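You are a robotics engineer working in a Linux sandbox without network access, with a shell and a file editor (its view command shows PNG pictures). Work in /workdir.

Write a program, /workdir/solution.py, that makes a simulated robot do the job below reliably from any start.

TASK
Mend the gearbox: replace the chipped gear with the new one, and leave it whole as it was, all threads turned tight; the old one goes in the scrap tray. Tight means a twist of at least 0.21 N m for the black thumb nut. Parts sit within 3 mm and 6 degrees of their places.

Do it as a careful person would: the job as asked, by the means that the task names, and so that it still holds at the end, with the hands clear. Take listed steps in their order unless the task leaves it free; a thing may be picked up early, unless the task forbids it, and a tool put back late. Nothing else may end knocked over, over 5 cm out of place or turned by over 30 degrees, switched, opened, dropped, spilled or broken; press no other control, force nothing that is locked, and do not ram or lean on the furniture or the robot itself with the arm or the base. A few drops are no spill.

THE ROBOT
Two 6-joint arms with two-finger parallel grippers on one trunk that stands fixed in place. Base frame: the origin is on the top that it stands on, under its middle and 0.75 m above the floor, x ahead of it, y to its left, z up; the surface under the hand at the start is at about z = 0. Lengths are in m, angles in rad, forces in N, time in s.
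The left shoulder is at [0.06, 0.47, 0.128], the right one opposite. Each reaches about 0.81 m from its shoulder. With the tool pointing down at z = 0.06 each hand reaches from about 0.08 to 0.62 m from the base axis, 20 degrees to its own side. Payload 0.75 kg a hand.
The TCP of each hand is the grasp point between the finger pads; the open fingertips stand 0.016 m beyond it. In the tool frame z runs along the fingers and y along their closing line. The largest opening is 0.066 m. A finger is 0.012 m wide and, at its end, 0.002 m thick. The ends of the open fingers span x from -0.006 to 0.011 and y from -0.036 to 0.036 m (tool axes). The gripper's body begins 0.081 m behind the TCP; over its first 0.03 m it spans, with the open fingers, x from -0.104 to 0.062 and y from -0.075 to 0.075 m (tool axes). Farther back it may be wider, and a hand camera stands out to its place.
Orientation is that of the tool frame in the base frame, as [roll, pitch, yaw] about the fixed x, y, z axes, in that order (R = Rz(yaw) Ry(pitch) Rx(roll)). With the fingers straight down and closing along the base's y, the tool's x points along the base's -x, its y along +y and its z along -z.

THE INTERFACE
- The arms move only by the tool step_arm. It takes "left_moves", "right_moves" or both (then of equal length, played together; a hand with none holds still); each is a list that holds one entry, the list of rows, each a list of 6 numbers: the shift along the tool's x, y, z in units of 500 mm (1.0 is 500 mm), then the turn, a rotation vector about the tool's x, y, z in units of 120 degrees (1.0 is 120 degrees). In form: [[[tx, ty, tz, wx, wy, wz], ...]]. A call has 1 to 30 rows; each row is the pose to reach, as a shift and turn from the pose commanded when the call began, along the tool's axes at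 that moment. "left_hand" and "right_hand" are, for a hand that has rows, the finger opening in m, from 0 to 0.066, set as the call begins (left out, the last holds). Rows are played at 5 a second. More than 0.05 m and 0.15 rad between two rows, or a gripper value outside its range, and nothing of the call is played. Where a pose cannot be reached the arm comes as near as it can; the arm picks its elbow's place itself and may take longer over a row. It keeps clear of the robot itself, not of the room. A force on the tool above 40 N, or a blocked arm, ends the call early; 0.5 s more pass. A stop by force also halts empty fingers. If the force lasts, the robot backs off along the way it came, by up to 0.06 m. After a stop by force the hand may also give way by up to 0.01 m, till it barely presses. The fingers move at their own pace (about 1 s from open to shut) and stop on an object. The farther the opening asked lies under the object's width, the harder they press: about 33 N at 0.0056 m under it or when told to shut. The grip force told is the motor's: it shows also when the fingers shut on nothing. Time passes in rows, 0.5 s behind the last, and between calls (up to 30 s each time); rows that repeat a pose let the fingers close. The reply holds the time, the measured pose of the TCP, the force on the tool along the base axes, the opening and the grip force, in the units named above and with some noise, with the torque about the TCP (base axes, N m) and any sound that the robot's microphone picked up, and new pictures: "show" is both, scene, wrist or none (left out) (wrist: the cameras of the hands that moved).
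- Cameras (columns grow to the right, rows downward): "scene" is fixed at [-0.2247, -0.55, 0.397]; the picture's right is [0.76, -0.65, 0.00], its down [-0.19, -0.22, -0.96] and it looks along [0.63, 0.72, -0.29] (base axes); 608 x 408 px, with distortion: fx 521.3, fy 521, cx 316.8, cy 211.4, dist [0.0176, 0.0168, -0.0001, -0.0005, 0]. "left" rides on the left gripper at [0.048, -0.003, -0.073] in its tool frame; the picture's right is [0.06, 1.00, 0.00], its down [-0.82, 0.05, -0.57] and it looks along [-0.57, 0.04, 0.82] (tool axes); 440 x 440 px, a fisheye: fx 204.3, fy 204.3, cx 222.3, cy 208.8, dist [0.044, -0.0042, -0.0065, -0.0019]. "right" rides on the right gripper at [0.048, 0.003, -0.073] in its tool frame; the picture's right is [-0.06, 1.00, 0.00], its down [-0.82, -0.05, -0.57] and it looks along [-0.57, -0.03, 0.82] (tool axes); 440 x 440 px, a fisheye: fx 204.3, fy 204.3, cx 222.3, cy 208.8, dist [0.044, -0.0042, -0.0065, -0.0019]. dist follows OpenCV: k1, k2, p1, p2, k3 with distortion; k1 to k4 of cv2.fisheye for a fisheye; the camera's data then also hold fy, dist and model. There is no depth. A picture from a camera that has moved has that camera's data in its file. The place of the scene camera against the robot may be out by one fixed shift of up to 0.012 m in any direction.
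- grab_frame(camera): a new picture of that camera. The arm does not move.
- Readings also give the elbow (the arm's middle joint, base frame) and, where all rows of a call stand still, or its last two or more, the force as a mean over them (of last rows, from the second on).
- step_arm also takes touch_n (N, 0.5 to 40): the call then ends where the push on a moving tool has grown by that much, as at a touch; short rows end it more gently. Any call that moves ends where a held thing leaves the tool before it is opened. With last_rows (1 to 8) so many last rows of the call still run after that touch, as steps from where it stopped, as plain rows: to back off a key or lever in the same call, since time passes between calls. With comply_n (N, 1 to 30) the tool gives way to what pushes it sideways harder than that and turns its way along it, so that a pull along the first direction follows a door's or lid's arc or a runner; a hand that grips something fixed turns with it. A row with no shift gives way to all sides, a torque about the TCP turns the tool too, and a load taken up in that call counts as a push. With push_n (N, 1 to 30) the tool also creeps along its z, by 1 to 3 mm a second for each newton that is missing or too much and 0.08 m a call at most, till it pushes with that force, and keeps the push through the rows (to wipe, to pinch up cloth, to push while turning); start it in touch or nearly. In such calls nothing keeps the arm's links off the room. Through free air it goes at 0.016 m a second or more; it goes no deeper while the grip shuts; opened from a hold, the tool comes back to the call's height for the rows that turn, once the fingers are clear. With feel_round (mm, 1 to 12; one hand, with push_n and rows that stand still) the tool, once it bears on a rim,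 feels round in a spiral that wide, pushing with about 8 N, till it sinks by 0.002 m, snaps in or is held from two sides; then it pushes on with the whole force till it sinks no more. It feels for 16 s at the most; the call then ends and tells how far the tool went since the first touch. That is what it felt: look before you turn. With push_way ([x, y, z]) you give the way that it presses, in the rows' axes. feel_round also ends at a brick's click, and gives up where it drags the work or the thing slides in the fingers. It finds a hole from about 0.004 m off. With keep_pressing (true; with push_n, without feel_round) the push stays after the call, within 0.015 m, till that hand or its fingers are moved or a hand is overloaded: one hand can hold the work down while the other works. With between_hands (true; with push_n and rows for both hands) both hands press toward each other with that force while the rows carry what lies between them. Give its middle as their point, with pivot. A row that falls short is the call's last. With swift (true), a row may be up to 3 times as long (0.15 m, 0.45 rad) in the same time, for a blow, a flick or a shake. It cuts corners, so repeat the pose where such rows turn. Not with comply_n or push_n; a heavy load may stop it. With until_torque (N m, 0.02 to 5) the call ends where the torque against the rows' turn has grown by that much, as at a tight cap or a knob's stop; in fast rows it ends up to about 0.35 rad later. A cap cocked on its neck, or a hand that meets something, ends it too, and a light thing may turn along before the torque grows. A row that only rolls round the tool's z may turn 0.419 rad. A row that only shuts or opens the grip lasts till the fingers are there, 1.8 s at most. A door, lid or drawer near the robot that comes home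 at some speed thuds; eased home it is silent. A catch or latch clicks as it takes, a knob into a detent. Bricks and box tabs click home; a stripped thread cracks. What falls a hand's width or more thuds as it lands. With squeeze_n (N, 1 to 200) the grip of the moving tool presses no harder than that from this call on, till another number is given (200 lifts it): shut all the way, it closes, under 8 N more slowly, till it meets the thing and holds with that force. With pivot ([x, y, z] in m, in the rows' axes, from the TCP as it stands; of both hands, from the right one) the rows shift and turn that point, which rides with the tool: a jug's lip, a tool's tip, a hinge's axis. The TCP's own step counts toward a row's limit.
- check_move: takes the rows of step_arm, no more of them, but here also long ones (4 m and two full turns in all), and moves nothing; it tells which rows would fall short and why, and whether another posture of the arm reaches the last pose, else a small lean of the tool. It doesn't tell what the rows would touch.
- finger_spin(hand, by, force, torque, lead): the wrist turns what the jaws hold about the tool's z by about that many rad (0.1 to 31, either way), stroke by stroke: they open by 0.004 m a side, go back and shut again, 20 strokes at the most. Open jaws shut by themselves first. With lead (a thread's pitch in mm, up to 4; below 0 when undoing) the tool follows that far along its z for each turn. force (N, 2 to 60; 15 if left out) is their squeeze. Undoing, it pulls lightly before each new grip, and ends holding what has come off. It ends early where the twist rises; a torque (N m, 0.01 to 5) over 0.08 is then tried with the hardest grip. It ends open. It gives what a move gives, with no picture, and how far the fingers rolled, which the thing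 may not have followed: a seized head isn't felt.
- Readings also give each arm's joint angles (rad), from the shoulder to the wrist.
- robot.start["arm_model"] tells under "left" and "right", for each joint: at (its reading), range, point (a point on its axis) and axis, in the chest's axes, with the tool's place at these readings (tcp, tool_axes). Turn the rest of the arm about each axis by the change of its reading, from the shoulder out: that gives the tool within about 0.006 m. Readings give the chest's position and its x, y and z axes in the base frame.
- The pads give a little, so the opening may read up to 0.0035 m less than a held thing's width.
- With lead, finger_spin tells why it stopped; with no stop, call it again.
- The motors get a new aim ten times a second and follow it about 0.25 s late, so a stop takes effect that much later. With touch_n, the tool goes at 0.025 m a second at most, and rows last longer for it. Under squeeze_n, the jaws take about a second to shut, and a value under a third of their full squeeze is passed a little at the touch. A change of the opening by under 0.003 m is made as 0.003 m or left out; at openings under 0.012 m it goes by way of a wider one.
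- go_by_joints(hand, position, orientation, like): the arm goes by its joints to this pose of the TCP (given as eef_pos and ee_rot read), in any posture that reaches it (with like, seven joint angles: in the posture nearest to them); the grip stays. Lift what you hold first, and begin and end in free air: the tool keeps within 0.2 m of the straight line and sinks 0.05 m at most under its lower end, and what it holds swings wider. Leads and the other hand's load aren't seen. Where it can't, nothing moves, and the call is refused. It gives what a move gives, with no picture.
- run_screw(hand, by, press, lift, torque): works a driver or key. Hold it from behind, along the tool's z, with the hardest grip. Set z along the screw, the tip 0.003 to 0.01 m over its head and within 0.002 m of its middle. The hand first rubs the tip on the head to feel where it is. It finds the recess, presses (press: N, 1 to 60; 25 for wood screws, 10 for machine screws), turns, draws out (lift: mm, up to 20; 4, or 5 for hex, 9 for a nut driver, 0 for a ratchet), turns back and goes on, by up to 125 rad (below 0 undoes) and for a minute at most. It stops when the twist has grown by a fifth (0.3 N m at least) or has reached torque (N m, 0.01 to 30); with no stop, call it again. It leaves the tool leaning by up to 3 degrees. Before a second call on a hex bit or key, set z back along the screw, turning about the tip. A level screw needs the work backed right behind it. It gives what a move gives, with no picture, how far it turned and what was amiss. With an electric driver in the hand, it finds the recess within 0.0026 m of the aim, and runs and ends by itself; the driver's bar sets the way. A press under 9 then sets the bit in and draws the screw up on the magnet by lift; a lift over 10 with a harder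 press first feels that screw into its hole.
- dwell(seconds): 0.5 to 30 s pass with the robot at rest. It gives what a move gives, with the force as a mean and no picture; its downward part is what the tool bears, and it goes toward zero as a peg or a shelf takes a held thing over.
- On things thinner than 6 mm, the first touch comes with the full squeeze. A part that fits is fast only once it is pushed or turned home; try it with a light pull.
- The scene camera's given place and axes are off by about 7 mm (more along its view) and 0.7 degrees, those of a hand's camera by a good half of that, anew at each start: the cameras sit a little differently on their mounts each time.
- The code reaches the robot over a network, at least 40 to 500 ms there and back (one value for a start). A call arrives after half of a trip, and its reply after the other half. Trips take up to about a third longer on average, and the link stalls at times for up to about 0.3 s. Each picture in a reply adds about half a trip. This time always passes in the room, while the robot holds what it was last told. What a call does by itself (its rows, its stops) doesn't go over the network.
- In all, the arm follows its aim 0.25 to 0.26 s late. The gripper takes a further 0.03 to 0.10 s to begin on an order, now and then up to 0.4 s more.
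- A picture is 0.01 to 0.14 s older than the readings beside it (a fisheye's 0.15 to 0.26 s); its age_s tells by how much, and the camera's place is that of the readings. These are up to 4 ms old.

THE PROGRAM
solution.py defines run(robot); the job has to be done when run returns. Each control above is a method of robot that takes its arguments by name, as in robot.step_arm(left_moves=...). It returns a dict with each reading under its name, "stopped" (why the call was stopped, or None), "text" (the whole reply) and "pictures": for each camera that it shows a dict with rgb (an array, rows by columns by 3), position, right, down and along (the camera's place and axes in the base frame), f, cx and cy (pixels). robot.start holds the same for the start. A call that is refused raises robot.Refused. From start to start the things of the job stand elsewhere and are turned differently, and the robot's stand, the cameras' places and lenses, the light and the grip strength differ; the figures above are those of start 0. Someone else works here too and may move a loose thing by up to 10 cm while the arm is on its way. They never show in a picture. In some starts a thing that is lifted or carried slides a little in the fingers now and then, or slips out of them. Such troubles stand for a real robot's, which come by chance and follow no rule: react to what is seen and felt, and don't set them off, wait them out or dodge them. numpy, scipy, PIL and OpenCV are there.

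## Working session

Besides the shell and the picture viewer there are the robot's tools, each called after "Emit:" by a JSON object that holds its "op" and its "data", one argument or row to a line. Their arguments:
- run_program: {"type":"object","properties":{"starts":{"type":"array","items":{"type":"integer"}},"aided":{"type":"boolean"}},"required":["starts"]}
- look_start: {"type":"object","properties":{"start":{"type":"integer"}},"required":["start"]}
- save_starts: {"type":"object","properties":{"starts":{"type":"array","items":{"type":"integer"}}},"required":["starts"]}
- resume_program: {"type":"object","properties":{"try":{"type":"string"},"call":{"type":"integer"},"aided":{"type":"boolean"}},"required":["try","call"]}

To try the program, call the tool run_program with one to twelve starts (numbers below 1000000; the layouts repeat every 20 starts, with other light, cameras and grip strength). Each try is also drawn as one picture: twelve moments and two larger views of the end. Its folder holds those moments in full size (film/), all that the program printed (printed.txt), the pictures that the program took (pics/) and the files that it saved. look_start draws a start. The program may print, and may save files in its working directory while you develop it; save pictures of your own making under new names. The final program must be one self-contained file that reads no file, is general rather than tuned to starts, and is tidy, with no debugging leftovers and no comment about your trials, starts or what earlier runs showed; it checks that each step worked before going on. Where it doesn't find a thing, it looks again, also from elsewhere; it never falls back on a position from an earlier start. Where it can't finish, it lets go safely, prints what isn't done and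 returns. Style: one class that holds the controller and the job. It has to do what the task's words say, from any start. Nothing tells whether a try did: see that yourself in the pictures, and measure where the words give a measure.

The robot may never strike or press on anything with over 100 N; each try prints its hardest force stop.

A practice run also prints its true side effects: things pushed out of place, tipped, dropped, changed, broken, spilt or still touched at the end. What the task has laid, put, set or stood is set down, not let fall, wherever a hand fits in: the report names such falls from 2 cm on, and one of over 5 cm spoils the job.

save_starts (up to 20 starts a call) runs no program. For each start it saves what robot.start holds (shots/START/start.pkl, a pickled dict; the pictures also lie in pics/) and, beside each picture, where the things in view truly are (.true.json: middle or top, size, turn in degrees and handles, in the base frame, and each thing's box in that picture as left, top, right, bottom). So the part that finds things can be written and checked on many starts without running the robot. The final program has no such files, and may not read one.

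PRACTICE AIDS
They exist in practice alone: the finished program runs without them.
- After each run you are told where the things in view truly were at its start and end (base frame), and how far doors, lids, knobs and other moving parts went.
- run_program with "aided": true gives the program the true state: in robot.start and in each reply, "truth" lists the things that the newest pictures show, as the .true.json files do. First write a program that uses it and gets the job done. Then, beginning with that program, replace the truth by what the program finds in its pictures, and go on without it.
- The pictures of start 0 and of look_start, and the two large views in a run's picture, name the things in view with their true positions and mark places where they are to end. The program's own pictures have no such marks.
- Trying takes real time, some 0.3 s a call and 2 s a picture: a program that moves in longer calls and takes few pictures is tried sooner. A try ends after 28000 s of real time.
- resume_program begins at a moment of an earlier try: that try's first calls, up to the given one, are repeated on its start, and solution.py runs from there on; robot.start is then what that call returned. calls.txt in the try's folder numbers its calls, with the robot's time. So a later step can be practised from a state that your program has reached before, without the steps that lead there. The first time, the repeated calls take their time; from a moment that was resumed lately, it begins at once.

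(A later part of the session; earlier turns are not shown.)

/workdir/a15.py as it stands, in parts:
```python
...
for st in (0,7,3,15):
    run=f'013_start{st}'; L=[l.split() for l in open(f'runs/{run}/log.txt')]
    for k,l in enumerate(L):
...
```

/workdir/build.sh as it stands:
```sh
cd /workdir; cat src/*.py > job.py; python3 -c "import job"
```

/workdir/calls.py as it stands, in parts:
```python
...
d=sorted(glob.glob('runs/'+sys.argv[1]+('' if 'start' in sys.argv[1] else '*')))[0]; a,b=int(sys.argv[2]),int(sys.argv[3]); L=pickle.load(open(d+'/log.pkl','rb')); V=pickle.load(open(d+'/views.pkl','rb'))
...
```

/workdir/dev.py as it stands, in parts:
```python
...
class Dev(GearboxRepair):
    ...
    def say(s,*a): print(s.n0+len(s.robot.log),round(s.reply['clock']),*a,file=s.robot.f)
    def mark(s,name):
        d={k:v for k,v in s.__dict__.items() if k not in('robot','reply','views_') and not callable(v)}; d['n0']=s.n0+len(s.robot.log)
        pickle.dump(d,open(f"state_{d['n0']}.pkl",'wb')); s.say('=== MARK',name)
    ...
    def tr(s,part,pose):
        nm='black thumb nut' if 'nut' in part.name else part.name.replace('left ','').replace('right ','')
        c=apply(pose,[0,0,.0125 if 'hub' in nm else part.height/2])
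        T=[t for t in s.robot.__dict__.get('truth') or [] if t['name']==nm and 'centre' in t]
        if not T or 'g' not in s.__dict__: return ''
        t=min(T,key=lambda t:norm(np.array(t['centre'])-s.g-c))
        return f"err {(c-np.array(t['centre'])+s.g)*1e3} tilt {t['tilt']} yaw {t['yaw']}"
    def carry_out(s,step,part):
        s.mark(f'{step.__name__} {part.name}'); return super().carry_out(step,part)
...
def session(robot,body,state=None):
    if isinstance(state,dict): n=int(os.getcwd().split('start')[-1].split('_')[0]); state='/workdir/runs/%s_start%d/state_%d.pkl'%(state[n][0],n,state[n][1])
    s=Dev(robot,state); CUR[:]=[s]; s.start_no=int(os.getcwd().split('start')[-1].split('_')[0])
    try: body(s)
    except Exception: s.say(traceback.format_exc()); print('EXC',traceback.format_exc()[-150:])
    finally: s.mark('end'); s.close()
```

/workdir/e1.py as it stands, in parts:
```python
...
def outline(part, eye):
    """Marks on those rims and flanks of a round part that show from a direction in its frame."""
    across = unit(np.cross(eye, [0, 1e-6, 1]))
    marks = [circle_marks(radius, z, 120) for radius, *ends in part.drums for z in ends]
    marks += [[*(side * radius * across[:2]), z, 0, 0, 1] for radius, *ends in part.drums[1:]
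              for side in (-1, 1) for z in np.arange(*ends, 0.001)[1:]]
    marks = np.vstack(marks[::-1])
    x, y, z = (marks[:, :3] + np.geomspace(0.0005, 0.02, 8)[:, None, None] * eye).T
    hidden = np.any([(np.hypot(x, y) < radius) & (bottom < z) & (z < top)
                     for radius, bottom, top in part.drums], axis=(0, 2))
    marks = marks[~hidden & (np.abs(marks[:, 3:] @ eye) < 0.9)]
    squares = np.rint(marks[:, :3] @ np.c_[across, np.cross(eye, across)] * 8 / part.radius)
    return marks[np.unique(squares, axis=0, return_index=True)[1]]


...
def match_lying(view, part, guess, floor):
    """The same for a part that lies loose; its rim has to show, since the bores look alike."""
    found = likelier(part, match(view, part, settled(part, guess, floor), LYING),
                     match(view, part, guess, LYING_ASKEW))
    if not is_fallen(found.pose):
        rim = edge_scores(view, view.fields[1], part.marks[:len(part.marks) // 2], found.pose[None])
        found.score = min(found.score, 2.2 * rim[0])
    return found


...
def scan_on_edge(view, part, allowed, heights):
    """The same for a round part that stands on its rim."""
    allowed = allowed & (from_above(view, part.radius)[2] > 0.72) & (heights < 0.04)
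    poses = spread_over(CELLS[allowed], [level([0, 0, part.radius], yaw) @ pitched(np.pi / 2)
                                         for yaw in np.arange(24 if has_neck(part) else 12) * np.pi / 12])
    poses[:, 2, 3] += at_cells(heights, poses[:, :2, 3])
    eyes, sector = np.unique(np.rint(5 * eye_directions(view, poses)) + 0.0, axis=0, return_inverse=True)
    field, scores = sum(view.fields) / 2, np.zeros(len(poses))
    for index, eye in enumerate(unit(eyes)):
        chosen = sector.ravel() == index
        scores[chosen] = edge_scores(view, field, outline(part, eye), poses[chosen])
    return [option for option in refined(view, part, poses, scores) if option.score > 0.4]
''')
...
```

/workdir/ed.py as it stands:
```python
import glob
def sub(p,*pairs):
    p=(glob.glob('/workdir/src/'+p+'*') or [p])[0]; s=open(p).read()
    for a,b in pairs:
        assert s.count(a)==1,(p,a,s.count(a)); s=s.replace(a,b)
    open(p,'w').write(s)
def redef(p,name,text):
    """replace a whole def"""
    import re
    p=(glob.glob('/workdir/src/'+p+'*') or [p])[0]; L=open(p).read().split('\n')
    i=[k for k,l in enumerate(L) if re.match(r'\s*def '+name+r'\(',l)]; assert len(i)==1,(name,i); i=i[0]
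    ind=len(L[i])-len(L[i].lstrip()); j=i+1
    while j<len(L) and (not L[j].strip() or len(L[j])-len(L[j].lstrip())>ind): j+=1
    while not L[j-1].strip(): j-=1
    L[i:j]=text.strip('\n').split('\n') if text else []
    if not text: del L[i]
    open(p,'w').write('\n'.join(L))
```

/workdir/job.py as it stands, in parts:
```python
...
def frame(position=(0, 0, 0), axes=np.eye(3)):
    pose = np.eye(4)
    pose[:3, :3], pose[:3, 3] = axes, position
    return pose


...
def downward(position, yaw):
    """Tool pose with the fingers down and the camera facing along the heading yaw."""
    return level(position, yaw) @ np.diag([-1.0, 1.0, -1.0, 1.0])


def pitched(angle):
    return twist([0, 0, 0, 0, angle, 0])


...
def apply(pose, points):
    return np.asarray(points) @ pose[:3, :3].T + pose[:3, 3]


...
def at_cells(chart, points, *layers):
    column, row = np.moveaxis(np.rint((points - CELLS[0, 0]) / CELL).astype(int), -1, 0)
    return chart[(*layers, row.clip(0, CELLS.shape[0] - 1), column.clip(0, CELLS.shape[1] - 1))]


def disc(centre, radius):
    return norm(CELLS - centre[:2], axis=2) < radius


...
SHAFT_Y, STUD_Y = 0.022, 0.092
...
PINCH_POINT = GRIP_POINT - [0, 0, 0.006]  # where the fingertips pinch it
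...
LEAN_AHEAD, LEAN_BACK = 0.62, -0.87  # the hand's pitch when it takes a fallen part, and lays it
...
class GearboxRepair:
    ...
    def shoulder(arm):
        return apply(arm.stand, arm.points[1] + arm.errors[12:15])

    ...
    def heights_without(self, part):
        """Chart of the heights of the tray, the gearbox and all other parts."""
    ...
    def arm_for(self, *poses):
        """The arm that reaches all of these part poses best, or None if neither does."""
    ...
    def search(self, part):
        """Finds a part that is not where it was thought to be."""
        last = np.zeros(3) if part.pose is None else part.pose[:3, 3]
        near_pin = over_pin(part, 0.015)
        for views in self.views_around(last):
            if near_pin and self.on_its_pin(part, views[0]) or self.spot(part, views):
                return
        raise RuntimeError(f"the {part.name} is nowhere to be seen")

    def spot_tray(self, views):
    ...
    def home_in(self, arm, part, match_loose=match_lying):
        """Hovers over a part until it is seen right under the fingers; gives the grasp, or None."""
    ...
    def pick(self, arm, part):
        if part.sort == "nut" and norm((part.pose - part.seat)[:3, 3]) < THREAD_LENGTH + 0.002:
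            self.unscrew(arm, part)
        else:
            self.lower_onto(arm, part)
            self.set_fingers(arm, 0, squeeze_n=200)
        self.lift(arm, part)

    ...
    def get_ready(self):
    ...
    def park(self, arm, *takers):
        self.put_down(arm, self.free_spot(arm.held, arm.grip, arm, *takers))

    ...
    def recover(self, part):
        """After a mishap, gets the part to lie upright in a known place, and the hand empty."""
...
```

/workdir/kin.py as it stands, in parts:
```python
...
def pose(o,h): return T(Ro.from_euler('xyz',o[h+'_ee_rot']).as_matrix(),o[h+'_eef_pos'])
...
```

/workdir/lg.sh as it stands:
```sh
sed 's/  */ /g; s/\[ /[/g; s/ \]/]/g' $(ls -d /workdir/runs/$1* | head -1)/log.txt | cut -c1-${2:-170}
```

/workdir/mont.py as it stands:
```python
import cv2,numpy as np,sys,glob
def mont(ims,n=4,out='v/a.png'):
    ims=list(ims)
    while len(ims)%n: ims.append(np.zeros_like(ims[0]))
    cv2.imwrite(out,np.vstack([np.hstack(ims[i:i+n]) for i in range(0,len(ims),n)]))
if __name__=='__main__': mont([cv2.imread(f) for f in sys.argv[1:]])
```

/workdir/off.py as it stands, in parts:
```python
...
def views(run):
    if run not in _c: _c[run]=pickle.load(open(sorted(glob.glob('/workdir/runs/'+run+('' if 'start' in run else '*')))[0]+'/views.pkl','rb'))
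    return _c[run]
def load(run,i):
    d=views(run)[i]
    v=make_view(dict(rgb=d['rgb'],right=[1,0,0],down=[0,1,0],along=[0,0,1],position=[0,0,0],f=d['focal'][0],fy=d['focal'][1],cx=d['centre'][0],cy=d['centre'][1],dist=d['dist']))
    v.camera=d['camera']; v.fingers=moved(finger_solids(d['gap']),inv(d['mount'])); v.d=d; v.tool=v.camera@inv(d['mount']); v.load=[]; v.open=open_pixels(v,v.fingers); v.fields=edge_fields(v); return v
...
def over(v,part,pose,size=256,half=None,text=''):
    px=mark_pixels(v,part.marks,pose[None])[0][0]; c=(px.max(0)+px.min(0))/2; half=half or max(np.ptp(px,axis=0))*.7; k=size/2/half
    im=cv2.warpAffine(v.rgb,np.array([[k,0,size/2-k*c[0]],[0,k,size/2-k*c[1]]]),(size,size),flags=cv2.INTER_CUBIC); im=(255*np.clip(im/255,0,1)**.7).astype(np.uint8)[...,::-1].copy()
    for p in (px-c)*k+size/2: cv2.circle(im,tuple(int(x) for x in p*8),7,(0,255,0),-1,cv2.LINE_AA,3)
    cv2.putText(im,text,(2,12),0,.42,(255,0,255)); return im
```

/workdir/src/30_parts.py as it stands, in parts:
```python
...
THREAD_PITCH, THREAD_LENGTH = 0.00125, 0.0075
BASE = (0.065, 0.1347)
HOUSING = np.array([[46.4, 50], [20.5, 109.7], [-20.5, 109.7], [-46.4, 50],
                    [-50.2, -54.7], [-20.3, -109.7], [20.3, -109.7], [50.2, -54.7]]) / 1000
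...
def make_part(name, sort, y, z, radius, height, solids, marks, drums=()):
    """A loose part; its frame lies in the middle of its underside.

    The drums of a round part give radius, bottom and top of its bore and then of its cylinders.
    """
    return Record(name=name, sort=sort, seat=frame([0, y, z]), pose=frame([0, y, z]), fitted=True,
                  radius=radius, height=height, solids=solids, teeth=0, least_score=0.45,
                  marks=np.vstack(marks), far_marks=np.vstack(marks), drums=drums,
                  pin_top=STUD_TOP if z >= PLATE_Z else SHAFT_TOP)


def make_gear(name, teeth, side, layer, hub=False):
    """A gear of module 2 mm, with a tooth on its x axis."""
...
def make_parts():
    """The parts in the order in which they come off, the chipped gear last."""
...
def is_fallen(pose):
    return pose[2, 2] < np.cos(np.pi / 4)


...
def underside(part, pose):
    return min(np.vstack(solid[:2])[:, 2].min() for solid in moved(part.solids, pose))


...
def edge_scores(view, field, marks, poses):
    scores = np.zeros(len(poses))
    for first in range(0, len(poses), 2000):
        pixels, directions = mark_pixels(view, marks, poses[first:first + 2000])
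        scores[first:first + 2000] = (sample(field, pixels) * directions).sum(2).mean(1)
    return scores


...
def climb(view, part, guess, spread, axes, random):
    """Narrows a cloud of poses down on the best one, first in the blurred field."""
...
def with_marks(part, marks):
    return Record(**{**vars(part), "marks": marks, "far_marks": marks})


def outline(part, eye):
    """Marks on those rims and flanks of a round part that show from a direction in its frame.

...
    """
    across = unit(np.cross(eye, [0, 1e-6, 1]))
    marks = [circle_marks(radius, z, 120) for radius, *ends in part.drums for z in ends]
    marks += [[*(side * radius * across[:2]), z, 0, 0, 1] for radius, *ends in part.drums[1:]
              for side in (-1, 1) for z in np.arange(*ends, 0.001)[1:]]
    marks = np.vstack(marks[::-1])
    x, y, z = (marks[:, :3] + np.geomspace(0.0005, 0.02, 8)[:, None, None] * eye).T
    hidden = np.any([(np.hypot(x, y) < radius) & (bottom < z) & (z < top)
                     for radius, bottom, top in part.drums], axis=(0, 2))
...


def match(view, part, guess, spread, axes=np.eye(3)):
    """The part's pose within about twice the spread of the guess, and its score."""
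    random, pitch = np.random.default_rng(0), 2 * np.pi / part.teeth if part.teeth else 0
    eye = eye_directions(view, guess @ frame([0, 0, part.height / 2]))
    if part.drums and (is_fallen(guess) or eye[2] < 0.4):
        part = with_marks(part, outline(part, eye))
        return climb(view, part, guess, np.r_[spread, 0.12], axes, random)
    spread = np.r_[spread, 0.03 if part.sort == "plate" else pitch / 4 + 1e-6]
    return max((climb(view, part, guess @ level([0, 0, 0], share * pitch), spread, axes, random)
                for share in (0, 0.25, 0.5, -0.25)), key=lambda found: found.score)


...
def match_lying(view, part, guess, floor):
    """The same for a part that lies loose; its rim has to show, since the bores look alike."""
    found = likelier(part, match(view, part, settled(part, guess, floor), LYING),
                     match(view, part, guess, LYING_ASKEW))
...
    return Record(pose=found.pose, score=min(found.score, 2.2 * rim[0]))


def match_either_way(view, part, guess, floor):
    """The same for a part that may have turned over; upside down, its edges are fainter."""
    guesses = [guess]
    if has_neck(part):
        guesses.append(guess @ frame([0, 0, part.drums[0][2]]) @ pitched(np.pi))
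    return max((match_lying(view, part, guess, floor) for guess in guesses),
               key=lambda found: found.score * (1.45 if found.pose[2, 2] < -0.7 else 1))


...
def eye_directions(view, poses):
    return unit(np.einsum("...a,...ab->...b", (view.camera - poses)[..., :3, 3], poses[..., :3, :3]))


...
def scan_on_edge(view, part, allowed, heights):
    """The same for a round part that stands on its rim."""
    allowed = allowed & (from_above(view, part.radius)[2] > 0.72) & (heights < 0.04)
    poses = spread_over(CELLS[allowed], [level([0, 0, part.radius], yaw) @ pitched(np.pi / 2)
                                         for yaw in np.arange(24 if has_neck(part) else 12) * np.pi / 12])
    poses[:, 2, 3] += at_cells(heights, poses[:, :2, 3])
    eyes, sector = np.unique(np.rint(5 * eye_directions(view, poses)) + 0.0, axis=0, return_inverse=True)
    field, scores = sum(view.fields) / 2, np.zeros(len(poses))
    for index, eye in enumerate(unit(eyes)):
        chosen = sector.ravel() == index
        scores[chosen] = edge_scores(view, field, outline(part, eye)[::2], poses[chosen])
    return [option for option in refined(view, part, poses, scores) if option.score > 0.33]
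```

View /workdir/v/a.png

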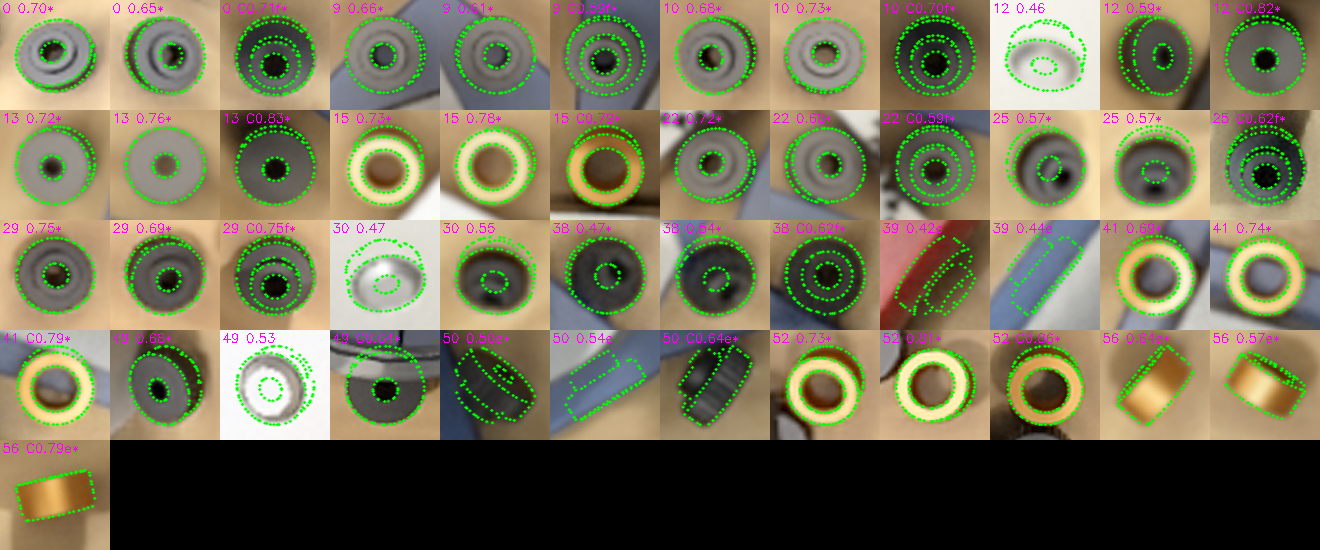

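```bash
cd /workdir && cat > e2.py <<'EOF'
from ed import *
sub('30',
('''    """Marks on those rims and flanks of a round part that show from a direction in its frame."""
''','''    """Marks on those rims and flanks of a round part that show from a direction in its frame.

    The first half of them seem to run along its axis, and the second half across.
    """
'''),
('''    marks = marks[~hidden & (np.abs(marks[:, 3:] @ eye) < 0.9)]
    squares = np.rint(marks[:, :3] @ np.c_[across, np.cross(eye, across)] * 8 / part.radius)
    return marks[np.unique(squares, axis=0, return_index=True)[1]]
''','''    marks, plane = marks[~hidden & (np.abs(marks[:, 3:] @ eye) < 0.9)], np.c_[np.cross(eye, across), across]
    marks = marks[np.unique(np.rint(marks[:, :3] @ plane * 8 / part.radius), axis=0, return_index=True)[1]]
    halves = [marks[np.abs(marks[:, 3:] @ plane).argmax(1) == way] for way in (0, 1)]
    return np.vstack([half[np.arange(48) * len(half) // 48] for half in halves])
'''),
('''    if not is_fallen(found.pose):
        rim = edge_scores(view, view.fields[1], part.marks[:len(part.marks) // 2], found.pose[None])
        found.score = min(found.score, 2.2 * rim[0])
    return found
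''','''    marks = outline(part, eye_directions(view, found.pose)) if is_fallen(found.pose) else part.marks
    rim = edge_scores(view, view.fields[1], marks[:len(marks) // 2], found.pose[None])
    return Record(pose=found.pose, score=min(found.score, 2.2 * rim[0]))
'''),
('outline(part, eye), poses[chosen])','outline(part, eye)[::2], poses[chosen])'),
('if option.score > 0.4]','if option.score > 0.33]'))
EOF
python3 e2.py && ./build.sh && python3 a30.py nut collar hub
cat > tumble.py <<'EOF'
"""dev only: topples parts on purpose, then lets the recovery right them"""
from dev import *
def topple(s,p):
    arm=s.arm_for(p.pose); ug,cg,ic=job.upright_grasps,job.crosswise_grasps,job.is_crosswise
    def up(arm,part):
        T=np.array([downward(apply(part.pose,[0,0,.6*part.height]),k*np.pi/18)@pitched(LEAN_AHEAD)@frame(-PINCH_POINT) for k in range(36)]); return T,np.zeros(36)
    def cw(part):
        T,c=cg(part); return T,c+2*(np.arange(len(c))<4)
    job.upright_grasps,job.crosswise_grasps,job.is_crosswise=up,cw,lambda g:True
    try: s.pick(arm,p); s.park(arm)
    finally: job.upright_grasps,job.crosswise_grasps,job.is_crosswise=ug,cg,ic
def trial(s):
    s.get_ready(); search=s.search
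    def f(p): search(p); s.say('XXX FOUND',p.name,'axis',p.pose[:3,2],s.tr(p,p.pose))
    s.search=f
    for p,n in zip(s.stack,(1,2,0,1,2,1)):
        s.carry_out(s.take_off,p)
        if n:
            s.mark('topple '+p.name)
            try:
                for _ in range(n):
                    if p.pose[2,2]>-.7: topple(s,p)
            except RuntimeError as e: s.say('XXX topple',e)
            s.mark('right '+p.name)
            for _ in range(2):
                try: s.recover(p); break
                except RuntimeError as e: pass
            s.say('XXX DONE',p.name,s.tr(p,p.pose))
EOF
cat > solution.py <<'EOF'
import sys; sys.path.insert(0,'/workdir')
from tumble import *
job.RETRIES=2
def run(robot): session(robot,trial)
EOF
```

```text
0  thumb nut (8, 180) 0.70* 0.41e* 0.36e* 0.34 | 0.65* 0.53 0.50 0.47e* | CLOSE 0.71f* 4s
9  thumb nut (18, 180) 0.66* 0.49 0.49 0.35e | 0.61* 0.55 0.55 0.49e | CLOSE 0.59f* 4s
10  thumb nut (8, 180) 0.68* 0.57 0.44e* 0.41e* | 0.73* 0.56 0.48 0.48e | CLOSE 0.71f* 4s
12  thumb nut (8, 0) 0.46 0.45 0.35 0.34e | 0.59* 0.51e* 0.51 0.50 | CLOSE 0.82* 4s
13  thumb nut (8, 0) 0.72* 0.47 0.39e* 0.35e* | 0.76* 0.34 0.33e 0.31 | CLOSE 0.83* 4s
15 nze collar (6, 0) 0.73* 0.54 0.47e 0.47e* | 0.78* 0.56 0.54e 0.54 | CLOSE 0.79* 3s
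16 hub gear (13, 0) 0.46e 0.44e 0.32* 0.31 | 0.42e 0.39e 0.28* 0.28 | CLOSE 0.45f* 6s
21 hub gear (13, 0) 0.43e 0.35* 0.31 0.29 | 0.42e 0.41e 0.37e 0.27* | CLOSE 0.41f* 6s
22  thumb nut (8, 180) 0.72* 0.45 0.44e* 0.36e | 0.68* 0.35 0.33 | CLOSE 0.59f* 4s
25  thumb nut (8, 180) 0.57* 0.51e* 0.43 0.37e* | 0.57* 0.53e* 0.37e* 0.30 | CLOSE 0.62f* 4s
29  thumb nut (8, 180) 0.75* 0.37e 0.35 0.34e | 0.69* 0.45e* 0.34e* 0.33e* | CLOSE 0.76f* 4s
30  thumb nut (14, 90) 0.47 0.41 0.37e 0.35 | 0.55 0.32 0.30 4s
38  thumb nut (12, 158) 0.47* 0.41 0.38e 0.37e | 0.54* 0.51* 0.46 0.43e* | CLOSE 0.64f* 4s
39  thumb nut (14, 90) 0.35 0.31 0.28 | 0.37e 0.31 0.31 0.30 4s
41 nze collar (16, 0) 0.69* 0.53e 0.51 0.48 | 0.74* 0.53e 0.51 0.48e* | CLOSE 0.79* 3s
42 hub gear (13, 0) 0.28 0.28 | 0.35e 0.33* 0.30 | CLOSE 0.56* 6s
47 hub gear (13, 0) 0.35* 0.34e 0.34e 0.31* | 0.39* 0.37e 0.26 | CLOSE 0.60* 6s
49  thumb nut (8, 0) 0.68* 0.52e* 0.40e 0.39e | 0.53 0.48 0.47 0.43e | CLOSE 0.64* 4s
50  thumb nut (14, 90) 0.40e* 0.35e 0.35 0.33 | 0.44e 0.39 0.39e 0.32 | CLOSE 0.61e* 4s
52 nze collar (6, 180) 0.73* 0.43 0.43e 0.42e | 0.81* 0.49e 0.44e* 0.43e | CLOSE 0.86* 3s
53 hub gear (13, 0) 0.42* 0.34 | 0.52* 0.38e | CLOSE 0.63* 6s
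56 nze collar (12, 90) 0.66e* 0.44e 0.39 0.37 | 0.70e* 0.55e 0.49e 0.43* | CLOSE 0.79e* 3s
```

```bash
cd /workdir && cat > e3.py <<'EOF'
from ed import *
sub('30',
('''        part = with_marks(part, outline(part, eye))
        return climb(view, part, guess, np.r_[spread, 0.12], axes, random)
''','''        found = climb(view, with_marks(part, outline(part, eye)), guess, np.r_[spread, 0.12], axes, random)
        return Record(pose=found.pose, score=found.score * part.least_score / LEAST_SCORE)
'''),
('teeth=0, least_score=0.45,','teeth=0, least_score=LEAST_SCORE,'),
('BASE = (0.065, 0.1347)\n','LEAST_SCORE = 0.45  # how well plain edges have to match; teeth score less\nBASE = (0.065, 0.1347)\n'),
('upside down, its edges are fainter','a nut\'s neck shows but faintly'),
('''    return max((match_lying(view, part, guess, floor) for guess in guesses),
               key=lambda found: found.score * (1.45 if found.pose[2, 2] < -0.7 else 1))
''','''    bonus = 0.45 * (part.sort == "nut")
    return max((match_lying(view, part, guess, floor) for guess in guesses),
               key=lambda found: found.score * (1 + bonus * (found.pose[2, 2] < -0.7)))
'''),
('if option.score > 0.33]','if option.score > 0.75 * part.least_score]'))
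redef('65','spot','''
    def spot(self, part, views, scanner=scan):
        """Looks closely at what resembles the part in the pictures; tells whether it was there."""
        allowed = np.any([disc(self.shoulder(arm), 0.64) for arm in self.arms.values()], axis=0)
        allowed &= (self.tall == 0) & ~disc([0, SHAFT_Y], 0.022) & ~disc([0, -SHAFT_Y], 0.03)
        for other in self.parts:
            if other is not part and other.pose is not None and "plate" not in (part.sort, other.sort):
                allowed &= ~disc(other.pose[:, 3], 0.012)
        last, heights = part.pose, self.heights_without(part)
        options = [option for view in views for option in scanner(view, part, allowed, heights)]
        for option in sorted(options, key=lambda each: -each.score)[:3]:
            if at_cells(allowed, option.pose[:2, 3]):
                part.pose = option.pose
                grasp = self.home_in(self.arm_for(part.pose), part, match_either_way)
                if grasp is not None and at_cells(allowed, part.pose[:2, 3]):
                    return True
                allowed &= ~disc(option.pose[:, 3], 0.01)
        part.pose = last
        return False
''')
sub('65',('''                return
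        raise RuntimeError(f"the {part.name} is nowhere''','''                return
            if part.drums and self.spot(part, views, scan_on_edge):
                return
        raise RuntimeError(f"the {part.name} is nowhere'''))
EOF
python3 e3.py && ./build.sh && python3 a30.py hub && cat a26.py
```

```text
Traceback (most recent call last):
  File "/workdir/a30.py", line 18, in <module>
    v=load(run,i); O=options(s,p,v)[:4]
                     ~~~~~~~^^^^^^^
  File "/workdir/a30.py", line 6, in options
    GearboxRepair.spot(s,p,[v]); job.scan,job.scan_on_edge=s1,s2
    ~~~~~~~~~~~~~~~~~~^^^^^^^^^
  File "/workdir/job.py", line 1286, in spot
    grasp = self.home_in(self.arm_for(part.pose), part, match_either_way)
  File "/workdir/job.py", line 1358, in home_in
    self.travel(arm, self.hover_pose(part, goal), 0.001, opening=OPEN)
    ~~~~~~~~~~~^^^^^^^^^^^^^^^^^^^^^^^^^^^^^^^^^^^^^^^^^^^^^^^^^^^^^^^
  File "/workdir/job.py", line 1042, in travel
    if self.play(arm, path, **options) and (slack or norm((self.tool(arm) - stop)[:3, 3]) < 0.02):
       ~~~~~~~~~^^^^^^^^^^^^^^^^^^^^^^
  File "/workdir/job.py", line 978, in play
    if not self.step(arm, rows, **options):
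           ~~~~~~~~~^^^^^^^^^^^^^^^^^^^^^^
  File "/workdir/job.py", line 959, in step
    stopped = self.call("step_arm", **options)["stopped"]
              ~~~~~~~~~^^^^^^^^^^^^^^^^^^^^^^^
  File "/workdir/job.py", line 931, in call
    self.reply = getattr(self.robot, control)(**arguments)
                         ^^^^^^^^^^
AttributeError: 'Dev' object has no attribute 'robot'. Did you mean: 'foot'?
```

Emit:
{"op": "run_program", "data": {
  "starts": [706,709],
  "aided": true
}}

```text
start 706: the program ran to its end; ended at 1967 s after 857 calls; force stops 0; side effects: none; picture: runs/024_start706/film.png
truly, at the start (base frame, m): twenty-eight-tooth gear middle [0.34, 0.098, 0.043], turned 96.0 degrees; sixteen-tooth gear middle [0.34, 0.142, 0.043], turned -90.0 degrees; new gear middle [0.465, 0.114, 0.007], turned -118.0 degrees; nineteen-tooth gear middle [0.34, 0.142, 0.056], turned -90.0 degrees; twenty-two-tooth gear middle [0.34, 0.098, 0.069], turned 98.0 degrees; twenty-two-tooth gear middle [0.34, 0.142, 0.069], turned -90.0 degrees; nineteen-tooth gear middle [0.34, 0.098, 0.082], turned 99.0 degrees; hub gear middle [0.34, 0.142, 0.088], turned -90.0 degrees; end plate middle [0.34, 0.12, 0.106], turned -90.0 degrees; black thumb nut middle [0.34, 0.212, 0.118], turned -90.0 degrees; black thumb nut middle [0.34, 0.028, 0.118], turned -90.0 degrees; chipped gear middle [0.34, 0.098, 0.056], turned 97.0 degrees; scrap tray top [0.362, -0.224, 0.004], turned -115.0 degrees; scrap tray middle [0.362, -0.224, 0.016], turned -115.0 degrees; leaflet middle [0.621, 0.079, 0.133], turned -92.0 degrees; packing card middle [0.41, 0.38, 0.003], turned -87.0 degrees
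truly, at the end (base frame, m):

start 709: the program ran to its end; ended at 3329 s after 1238 calls; force stops 2, the hardest at 45 N; side effects: none; picture: runs/024_start709/film.png
truly, at the start (base frame, m): twenty-eight-tooth gear middle [0.29, -0.002, 0.043], turned 96.0 degrees; sixteen-tooth gear middle [0.29, 0.042, 0.043], turned -90.0 degrees; new gear middle [0.464, 0.286, 0.007], turned -129.0 degrees; nineteen-tooth gear middle [0.29, 0.042, 0.056], turned -90.0 degrees; twenty-two-tooth gear middle [0.29, -0.002, 0.069], turned 98.0 degrees; twenty-two-tooth gear middle [0.29, 0.042, 0.069], turned -90.0 degrees; nineteen-tooth gear middle [0.29, -0.002, 0.082], turned 99.0 degrees; hub gear middle [0.29, 0.042, 0.088], turned -90.0 degrees; bronze collar middle [0.29, -0.002, 0.095], turned -90.0 degrees; end plate middle [0.29, 0.02, 0.106], turned -90.0 degrees; black thumb nut middle [0.29, 0.112, 0.118], turned -90.0 degrees; black thumb nut middle [0.29, -0.072, 0.118], turned -90.0 degrees; chipped gear middle [0.29, -0.002, 0.056], turned 97.0 degrees; scrap tray top [0.366, -0.236, 0.004], turned -77.0 degrees; scrap tray middle [0.366, -0.236, 0.016], turned -77.0 degrees; packing card middle [0.36, 0.28, 0.003], turned -87.0 degrees
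truly, at the end (base frame, m): new gear middle [0.464, 0.286, 0.007], turned -129.0 degrees; nineteen-tooth gear middle [0.358, 0.473, 0.021], turned 150.0 degrees; hub gear middle [0.246, 0.316, 0.018], turned -102.0 degrees; bronze collar middle [0.195, 0.35, 0.006], turned -119.0 degrees; end plate middle [0.171, 0.211, 0.005], turned 0.0 degrees; black thumb nut middle [0.145, 0.128, 0.008], turned 76.0 degrees; black thumb nut middle [0.16, -0.131, 0.008], turned 18.0 degrees; scrap tray top [0.366, -0.236, 0.004], turned -77.0 degrees; packing card middle [0.36, 0.28, 0.003], turned -87.0 degrees; scrap tray middle [0.366, -0.236, 0.016], turned -77.0 degrees; leaflet middle [0.597, 0.003, 0.133], turned -93.0 degrees
```

```bash
cd /workdir; for r in 706 709; do echo == $r; ./lg.sh 024_start$r 150 | grep -E "XXX|MARK|!!|Error|File" | grep -v take_off; done
```

```text
== 706
151 323 === MARK topple left thumb nut
 !! 162 step_arm stopped in row 8 (left hand): the held thing left the tool; the commanded pose is now the measured one heard: thud
162 345 XXX topple the left thumb nut slipped out of the fingers
162 345 === MARK right left thumb nut
172 364 XXX FOUND left thumb nut axis [-0. -0. -1.] err [1.2 0.8 -0.9] tilt 180 yaw 69.0
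214 455 XXX FOUND left thumb nut axis [1. -0. 0.] err [-1.3 -0. 1.2] tilt 90 yaw -89.0
245 518 XXX FOUND left thumb nut axis [-0. 0. 1.] err [-0.8 -0.1 -0.9] tilt 0 yaw -16.0
245 518 XXX DONE left thumb nut err [-0.8 -0.1 -0.9] tilt 0 yaw -16.0
312 673 === MARK topple right thumb nut
350 769 XXX FOUND right thumb nut axis [-1. -0. 0.] err [-1.7 0. 1.3] tilt 90 yaw 91.0
379 822 XXX FOUND right thumb nut axis [0. -0. -1.] 
379 822 === MARK right right thumb nut
390 852 XXX FOUND right thumb nut axis [0. -0. -1.] 
433 953 XXX FOUND right thumb nut axis [-1. -0.1 0.2] err [2.6 -0.4 -0.4] tilt 90 yaw -90.0
446 970 XXX recover: the right thumb nut does not show in the fingers tip [-163.4 12.2 43.9] lean [0.5 0.1] yaw 2.0 gap 26.4 33.4 F [0.2, 0.0, -7.6] [
467 1019 XXX FOUND right thumb nut axis [-0. -0. 1.] err [-0.5 0. -1.1] tilt 0 yaw -21.0
467 1019 XXX DONE right thumb nut err [-0.5 0. -1.1] tilt 0 yaw -21.0
513 1111 === MARK topple bronze collar
555 1224 XXX FOUND bronze collar axis [1. -0. -0.] err [-0.1 -0.3 -4.1] tilt 90 yaw 89.0
555 1224 === MARK right bronze collar
573 1270 XXX FOUND bronze collar axis [0.9 0.5 0.2] err [-38.3 89.3 19.8] tilt 90 yaw 89.0
580 1280 XXX recover: the fingers missed the bronze collar tip [-210.9 109.2 29.7] lean [28.5 17.5] yaw -148.3 gap 0.0 26.0 F [-0.3, -1.2, 3.6] [0.13,
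603 1353 XXX FOUND bronze collar axis [0.9 0.5 -0.] 
611 1366 XXX recover: the fingers missed the bronze collar tip [-203.3 112.5 24.6] lean [29. 16.3] yaw -150.7 gap 0.0 25.6 F [-1.4, 0.1, 4.2] [0.16, -
611 1366 XXX DONE bronze collar err [-29.2 93.7 18.7] tilt 90 yaw 89.0
632 1409 === MARK topple hub gear
664 1490 XXX FOUND hub gear axis [0.1 -0.1 -1.] 
664 1490 === MARK right hub gear
718 1636 XXX FOUND hub gear axis [0. 0. 1.] 
718 1636 XXX DONE hub gear 
739 1680 === MARK topple nineteen-tooth gear
812 1866 XXX FOUND nineteen-tooth gear axis [1. 0.1 0.2] 
812 1866 === MARK right nineteen-tooth gear
830 1914 XXX FOUND nineteen-tooth gear axis [1. -0.1 -0.3] 
857 1966 XXX FOUND nineteen-tooth gear axis [-0. -0. 1.] 
857 1966 XXX DONE nineteen-tooth gear 
857 1966 === MARK end
== 709
150 354 === MARK topple left thumb nut
209 529 XXX FOUND left thumb nut axis [-1. 0. -0.] err [-1.7 0.4 1.1] tilt 90 yaw -91.0
209 529 === MARK right left thumb nut
247 652 XXX FOUND left thumb nut axis [-1. 0. -0.] err [-1.7 0. 1.1] tilt 90 yaw -91.0
278 723 XXX FOUND left thumb nut axis [0. 0. -1.] err [-1. -0.1 -0.5] tilt 180 yaw 164.0
332 863 XXX FOUND left thumb nut axis [1. -0. 0.] err [-0.7 0.2 0.6] tilt 90 yaw 90.0
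362 928 XXX FOUND left thumb nut axis [-0. 0. 1.] err [-0.6 0.3 -0.8] tilt 0 yaw 76.0
362 928 XXX DONE left thumb nut err [-0.6 0.3 -0.8] tilt 0 yaw 76.0
418 1075 === MARK topple right thumb nut
459 1190 XXX FOUND right thumb nut axis [-1. -0. 0.] err [-0.7 -0.1 0.8] tilt 90 yaw -90.0
 !! 466 step_arm stopped in row 6 (right hand): the force on the tool passed its limit at 44 N (the readings are from after the stop); the commanded p
 !! 468 step_arm stopped in row 3 (right hand): the force on the tool passed its limit at 45 N (the readings are from after the stop); the commanded p
492 1259 XXX FOUND right thumb nut axis [-0. -0. -1.] err [-0.1 0.4 -0.4] tilt 180 yaw -42.0
492 1259 === MARK right right thumb nut
504 1297 XXX FOUND right thumb nut axis [0. 0. -1.] err [-0.5 -0. -0.5] tilt 180 yaw -42.0
558 1455 XXX FOUND right thumb nut axis [-1. -0. 0.2] err [4. -0.4 -1.9] tilt 90 yaw 90.0
588 1512 XXX FOUND right thumb nut axis [0. 0. 1.] err [-0.7 0.1 -1.] tilt 0 yaw 18.0
588 1512 XXX DONE right thumb nut err [-0.7 0.1 -1.] tilt 0 yaw 18.0
635 1615 === MARK topple bronze collar
638 1624 XXX lower_onto: the bronze collar is not where it was tip [-51.7 232.6 35.1] lean [16.6 29.4] yaw -119.9 gap 65.8 0.1 F [-1.9, 8.5, 0.1] [-0.
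638 1624 XXX topple the bronze collar is not where it was
638 1624 === MARK right bronze collar
649 1654 XXX FOUND bronze collar axis [0. 0. 1.] err [1. 1.3 0.3] tilt 0 yaw -119.0
649 1654 XXX DONE bronze collar err [1. 1.3 0.3] tilt 0 yaw -119.0
671 1704 === MARK topple hub gear
842 2208 XXX topple the hub gear is nowhere to be seen
842 2208 === MARK right hub gear
996 2672 XXX recover: the hub gear is nowhere to be seen tip [30.7 100.9 89.7] lean [-16.8 2.3] yaw -6.1 gap 66.0 0.0 F [-8.6, 9.4, -2.2] [-0.13, -0.2
1135 3086 XXX recover: the hub gear is nowhere to be seen tip [-7.1 297. 55.3] lean [-32. 7.8] yaw -13.7 gap 66.0 0.0 F [-8.3, 4.7, 0.3] [-0.11, -0.31
1135 3086 XXX DONE hub gear err [26.2 43.6 10.1] tilt 136 yaw -102.0
1158 3137 === MARK topple nineteen-tooth gear
1189 3209 XXX FOUND nineteen-tooth gear axis [1. 0.1 -0.1] err [-34.9 -162.9 0.9] tilt 90 yaw 150.0
1189 3209 === MARK right nineteen-tooth gear
1207 3255 XXX FOUND nineteen-tooth gear axis [1. 0. -0.3] err [-36.9 -213.5 -1.7] tilt 90 yaw 150.0
1214 3267 XXX recover: the fingers missed the nineteen-tooth gear tip [33. 238.6 13.8] lean [-33.3 -1.2] yaw 1.9 gap 0.0 23.5 F [-0.9, 0.8, 2.7] [-0.0
1232 3316 XXX FOUND nineteen-tooth gear axis [1. 0. -0.3] err [-37.2 -213.3 -1.5] tilt 90 yaw 150.0
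1238 3328 XXX lower_onto: the nineteen-tooth gear is not where it was tip [36. 239.5 59.6] lean [0.3 0.4] yaw 2.0 gap 66.0 0.0 F [0.0, -2.1, 4.2] [0.1
1238 3328 XXX DONE nineteen-tooth gear err [-36. -213.8 1.9] tilt 90 yaw 150.0
1238 3328 === MARK end
```

```bash
cd /workdir; cat > a31.py <<'EOF'
"""overlay of what was FOUND in a run (pose as stored with the next view)"""
from off import *
import sys,re
ims=[]
for run in sys.argv[1:]:
    V=views(run); P={p.name:p for p in make_parts()+[make_gear('new gear',25,-1,1)]}
    for l in open(f'runs/{run}/log.txt'):
        m=re.match(r'(\d+) \d+ XXX FOUND (.*) axis',l)
        if m:
            i=max(k for k,d in enumerate(V) if d['n']<=int(m[1]))
            if i+1>=len(V): continue
            v=load(run,i); p=P[m[2]]; pose=dict((a,b) for a,b,_ in V[i+1]['parts'])[p.name]
            f=job.match_lying(v,p,pose,max(0,underside(p,pose)) if underside(p,pose)>.004 else 0); mk=outline(p,eye_directions(v,f.pose))
            h=[edge_scores(v,v.fields[1],x,f.pose[None])[0] for x in (mk[:48],mk[48:])]
            ims.append(over(v,with_marks(p,mk),f.pose,160,text='%s/%d %.2f %.2f %.2f'%(run[-1],i,f.score,*h)))
mont(ims,8)
EOF
python3 a31.py 024_start706 024_start709; python3 calls.py 024_start709 460 470; ./lg.sh 024_start706 170 | awk '$1>=555 && $1<=574' | head -40
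```

```text
460 1 [ 0.6 0.5 0.8 15.2 2. -17.3] {'right_hand': 0.066} -> [-94.4 -149.3 61.3] dq F [-5.6, -8.4, 0.1] -0.11 66.0
463 7 [-10.5 -3.5 38.5 -0.9 1.2 17.4] {'right_hand': 0.0434} -> [-100.2 -147.8 34.7] dq [12 25 56 16 -98 -40] F [4.2, -1.1, 19.4] -0.35 42.9
464 1 [4.8 -1.9 -0.1 9.7 24.2 20.8] -> [-103.3 -147.1 36.3] dq [0 -1 3 16 6 8] F [5.1, 2.8, 14.2] -0.2 42.9
465 1 [1.1 -1.9 -0. 9.5 5.5 2.5] -> [-105.4 -148.8 37.3] dq [0 1 0 2 14 4] F [2.2, -1.3, 11.1] -0.04 42.9
466 6 [-7.3 0.1 22.3 6.4 -23.4 -4.1] -> [-102.7 -146.3 32. ] dq [ 2 -14 26 -1 -60 -31] F [-2.3, -3.6, 0.7] -0.21 42.9
467 5 [-2.5 -6.2 26.5 56.1 26.8 39.1] -> [-103. -146. 32.] dq [0 0 0 2 -1 -2] F [3.9, -13.8, 33.6] -1.36 42.9
468 9 [-0.4 -3.8 25.7 41.2 17. 29.6] -> [-102.7 -146.1 32. ] dq [0 0 0 -1 0 0] F [-1.2, -1.7, 0.6] -0.02 42.9
469 5 [-2.4 -6.4 26.5 57.1 27.1 40.7] -> [-112.5 -150. 12.9] dq [20 42 15 -3 -17 26] F [-0.3, -1.6, 2.4] -0.03 42.9
470 2 [ 1.9 0.9 4.6 -0.6 0.9 -11.3] -> [-116.5 -149.3 10.2] dq [8 3 7 6 -9 -6] F [0.8, 0.5, 3.3] 0.08 42.9
555 1224 sight 111 left 1.0 120 [2.6 -2.5 1.7]
555 1224 match 111 bronze colla 0.69 at [-181.5 19.5 12.9] d [-0. 0.8 -0.1] tilt [57.3 -0.4] yaw -0.3 err [-1.5 0.5 0.9] tilt 90 yaw 89.0
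555 1224 match 111 bronze colla 0.76 at [-180.1 18.8 7.9] d [1.3 0. -4.7] tilt [57.3 -0.3] yaw 9.2 err [-0.1 -0.3 -4.1] tilt 90 yaw 89.0
555 1224 XXX FOUND bronze collar axis [1. -0. -0.] err [-0.1 -0.3 -4.1] tilt 90 yaw 89.0
555 1224 === MARK right bronze collar
560 1236 sight 112 left 0.97 217 [-0.2 0.2 -1.5]
560 1236 match 112 bronze colla 0.45 at [41.9 121.8 9.8] d [0.9 2.8 -1.6] tilt [3.7 -8.7] yaw -0.0 err [216.3 101.9 3.7] tilt 90 yaw 89.0
560 1236 match 112 bronze colla 0.48 at [-123.2 71.8 15.9] d [7.8 -1.2 0.5] tilt [-0. 2.2] yaw -0.0 err [50.8 53. 9.9] tilt 90 yaw 89.0
560 1236 match 112 bronze colla 0.32 at [-179.2 22.1 2.4] d [-0.2 -0.9 1.4] tilt [-1.2 2.6] yaw 0.0 err [-5.3 3.3 -3.6] tilt 90 yaw 89.0
563 1244 sight 113 left 0.85 247 [1.1 0.5 0.3]
563 1244 match 113 bronze colla 0.22 at [50.7 126.4 10.2] d [8.8 4.6 -0.2] tilt [0. -0.] yaw 0.0 
563 1244 match 113 bronze colla 0.33 at [50.5 124.7 5.5] d [8.6 2.9 -4.2] tilt [2.7 -15.9] yaw 0.3 
566 1253 sight 114 left 1.0 74 [1.8 -2.8 8.5]
566 1253 match 114 bronze colla 0.32 at [-171.9 18.6 0.4] d [7.3 -3.5 0.4] tilt [0. 0.] yaw 0.0 err [2.1 -0.4 -5.6] tilt 90 yaw 89.0
566 1253 match 114 bronze colla 0.35 at [-175.5 19.9 5.5] d [3.7 -2.2 3.] tilt [7.2 -0.6] yaw 0.2 err [-0.7 0.8 -0.6] tilt 90 yaw 89.0
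566 1253 match 112 bronze colla 0.55 at [-211.7 104.5 23.1] d [0.3 0.5 0.5] tilt [50.9 26.3] yaw 27.2 err [-32.4 88.2 11.1] tilt 90 yaw 89.0
566 1253 match 112 bronze colla 0.44 at [-131. 72.5 27.3] d [1. 0.5 0.] tilt [57.3 1.1] yaw 1.0 err [49. 53.6 15.3] tilt 90 yaw 89.0
566 1253 match 112 bronze colla 0.36 at [-178.9 21.5 12.9] d [1.1 1.5 -0.1] tilt [7.1 56.9] yaw 82.9 err [-4.2 8.4 0.9] tilt 90 yaw 89.0
570 1266 sight 115 left 0.97 140 [3.6 2.2 -8.3]
570 1266 match 115 bronze colla 0.47 at [-213.9 107.8 24.4] d [-2.2 3.4 1.8] tilt [49.9 28.1] yaw 29.4 err [-34.7 91.8 12.4] tilt 90 yaw 89.0
570 1266 match 115 bronze colla 0.68 at [-216.7 106.1 29.3] d [-5. 1.6 6.2] tilt [48.5 27.7] yaw 29.2 err [-37.6 90. 18.6] tilt 90 yaw 89.0
573 1270 sight 116 left 1.0 158 [2.1 1.4 -3.8]
573 1270 match 116 bronze colla 0.35 at [-216.9 108.7 12.8] d [-0.1 2.6 -0.2] tilt [51.1 25.9] yaw 26.9 err [-37.5 92.4 0.8] tilt 90 yaw 89.0
573 1270 match 116 bronze colla 0.66 at [-217.4 105.6 30.3] d [-0.6 -0.6 1.1] tilt [48.8 26.7] yaw 25.7 err [-38.3 89.3 19.8] tilt 90 yaw 89.0
573 1270 XXX FOUND bronze collar axis [0.9 0.5 0.2] err [-38.3 89.3 19.8] tilt 90 yaw 89.0
```

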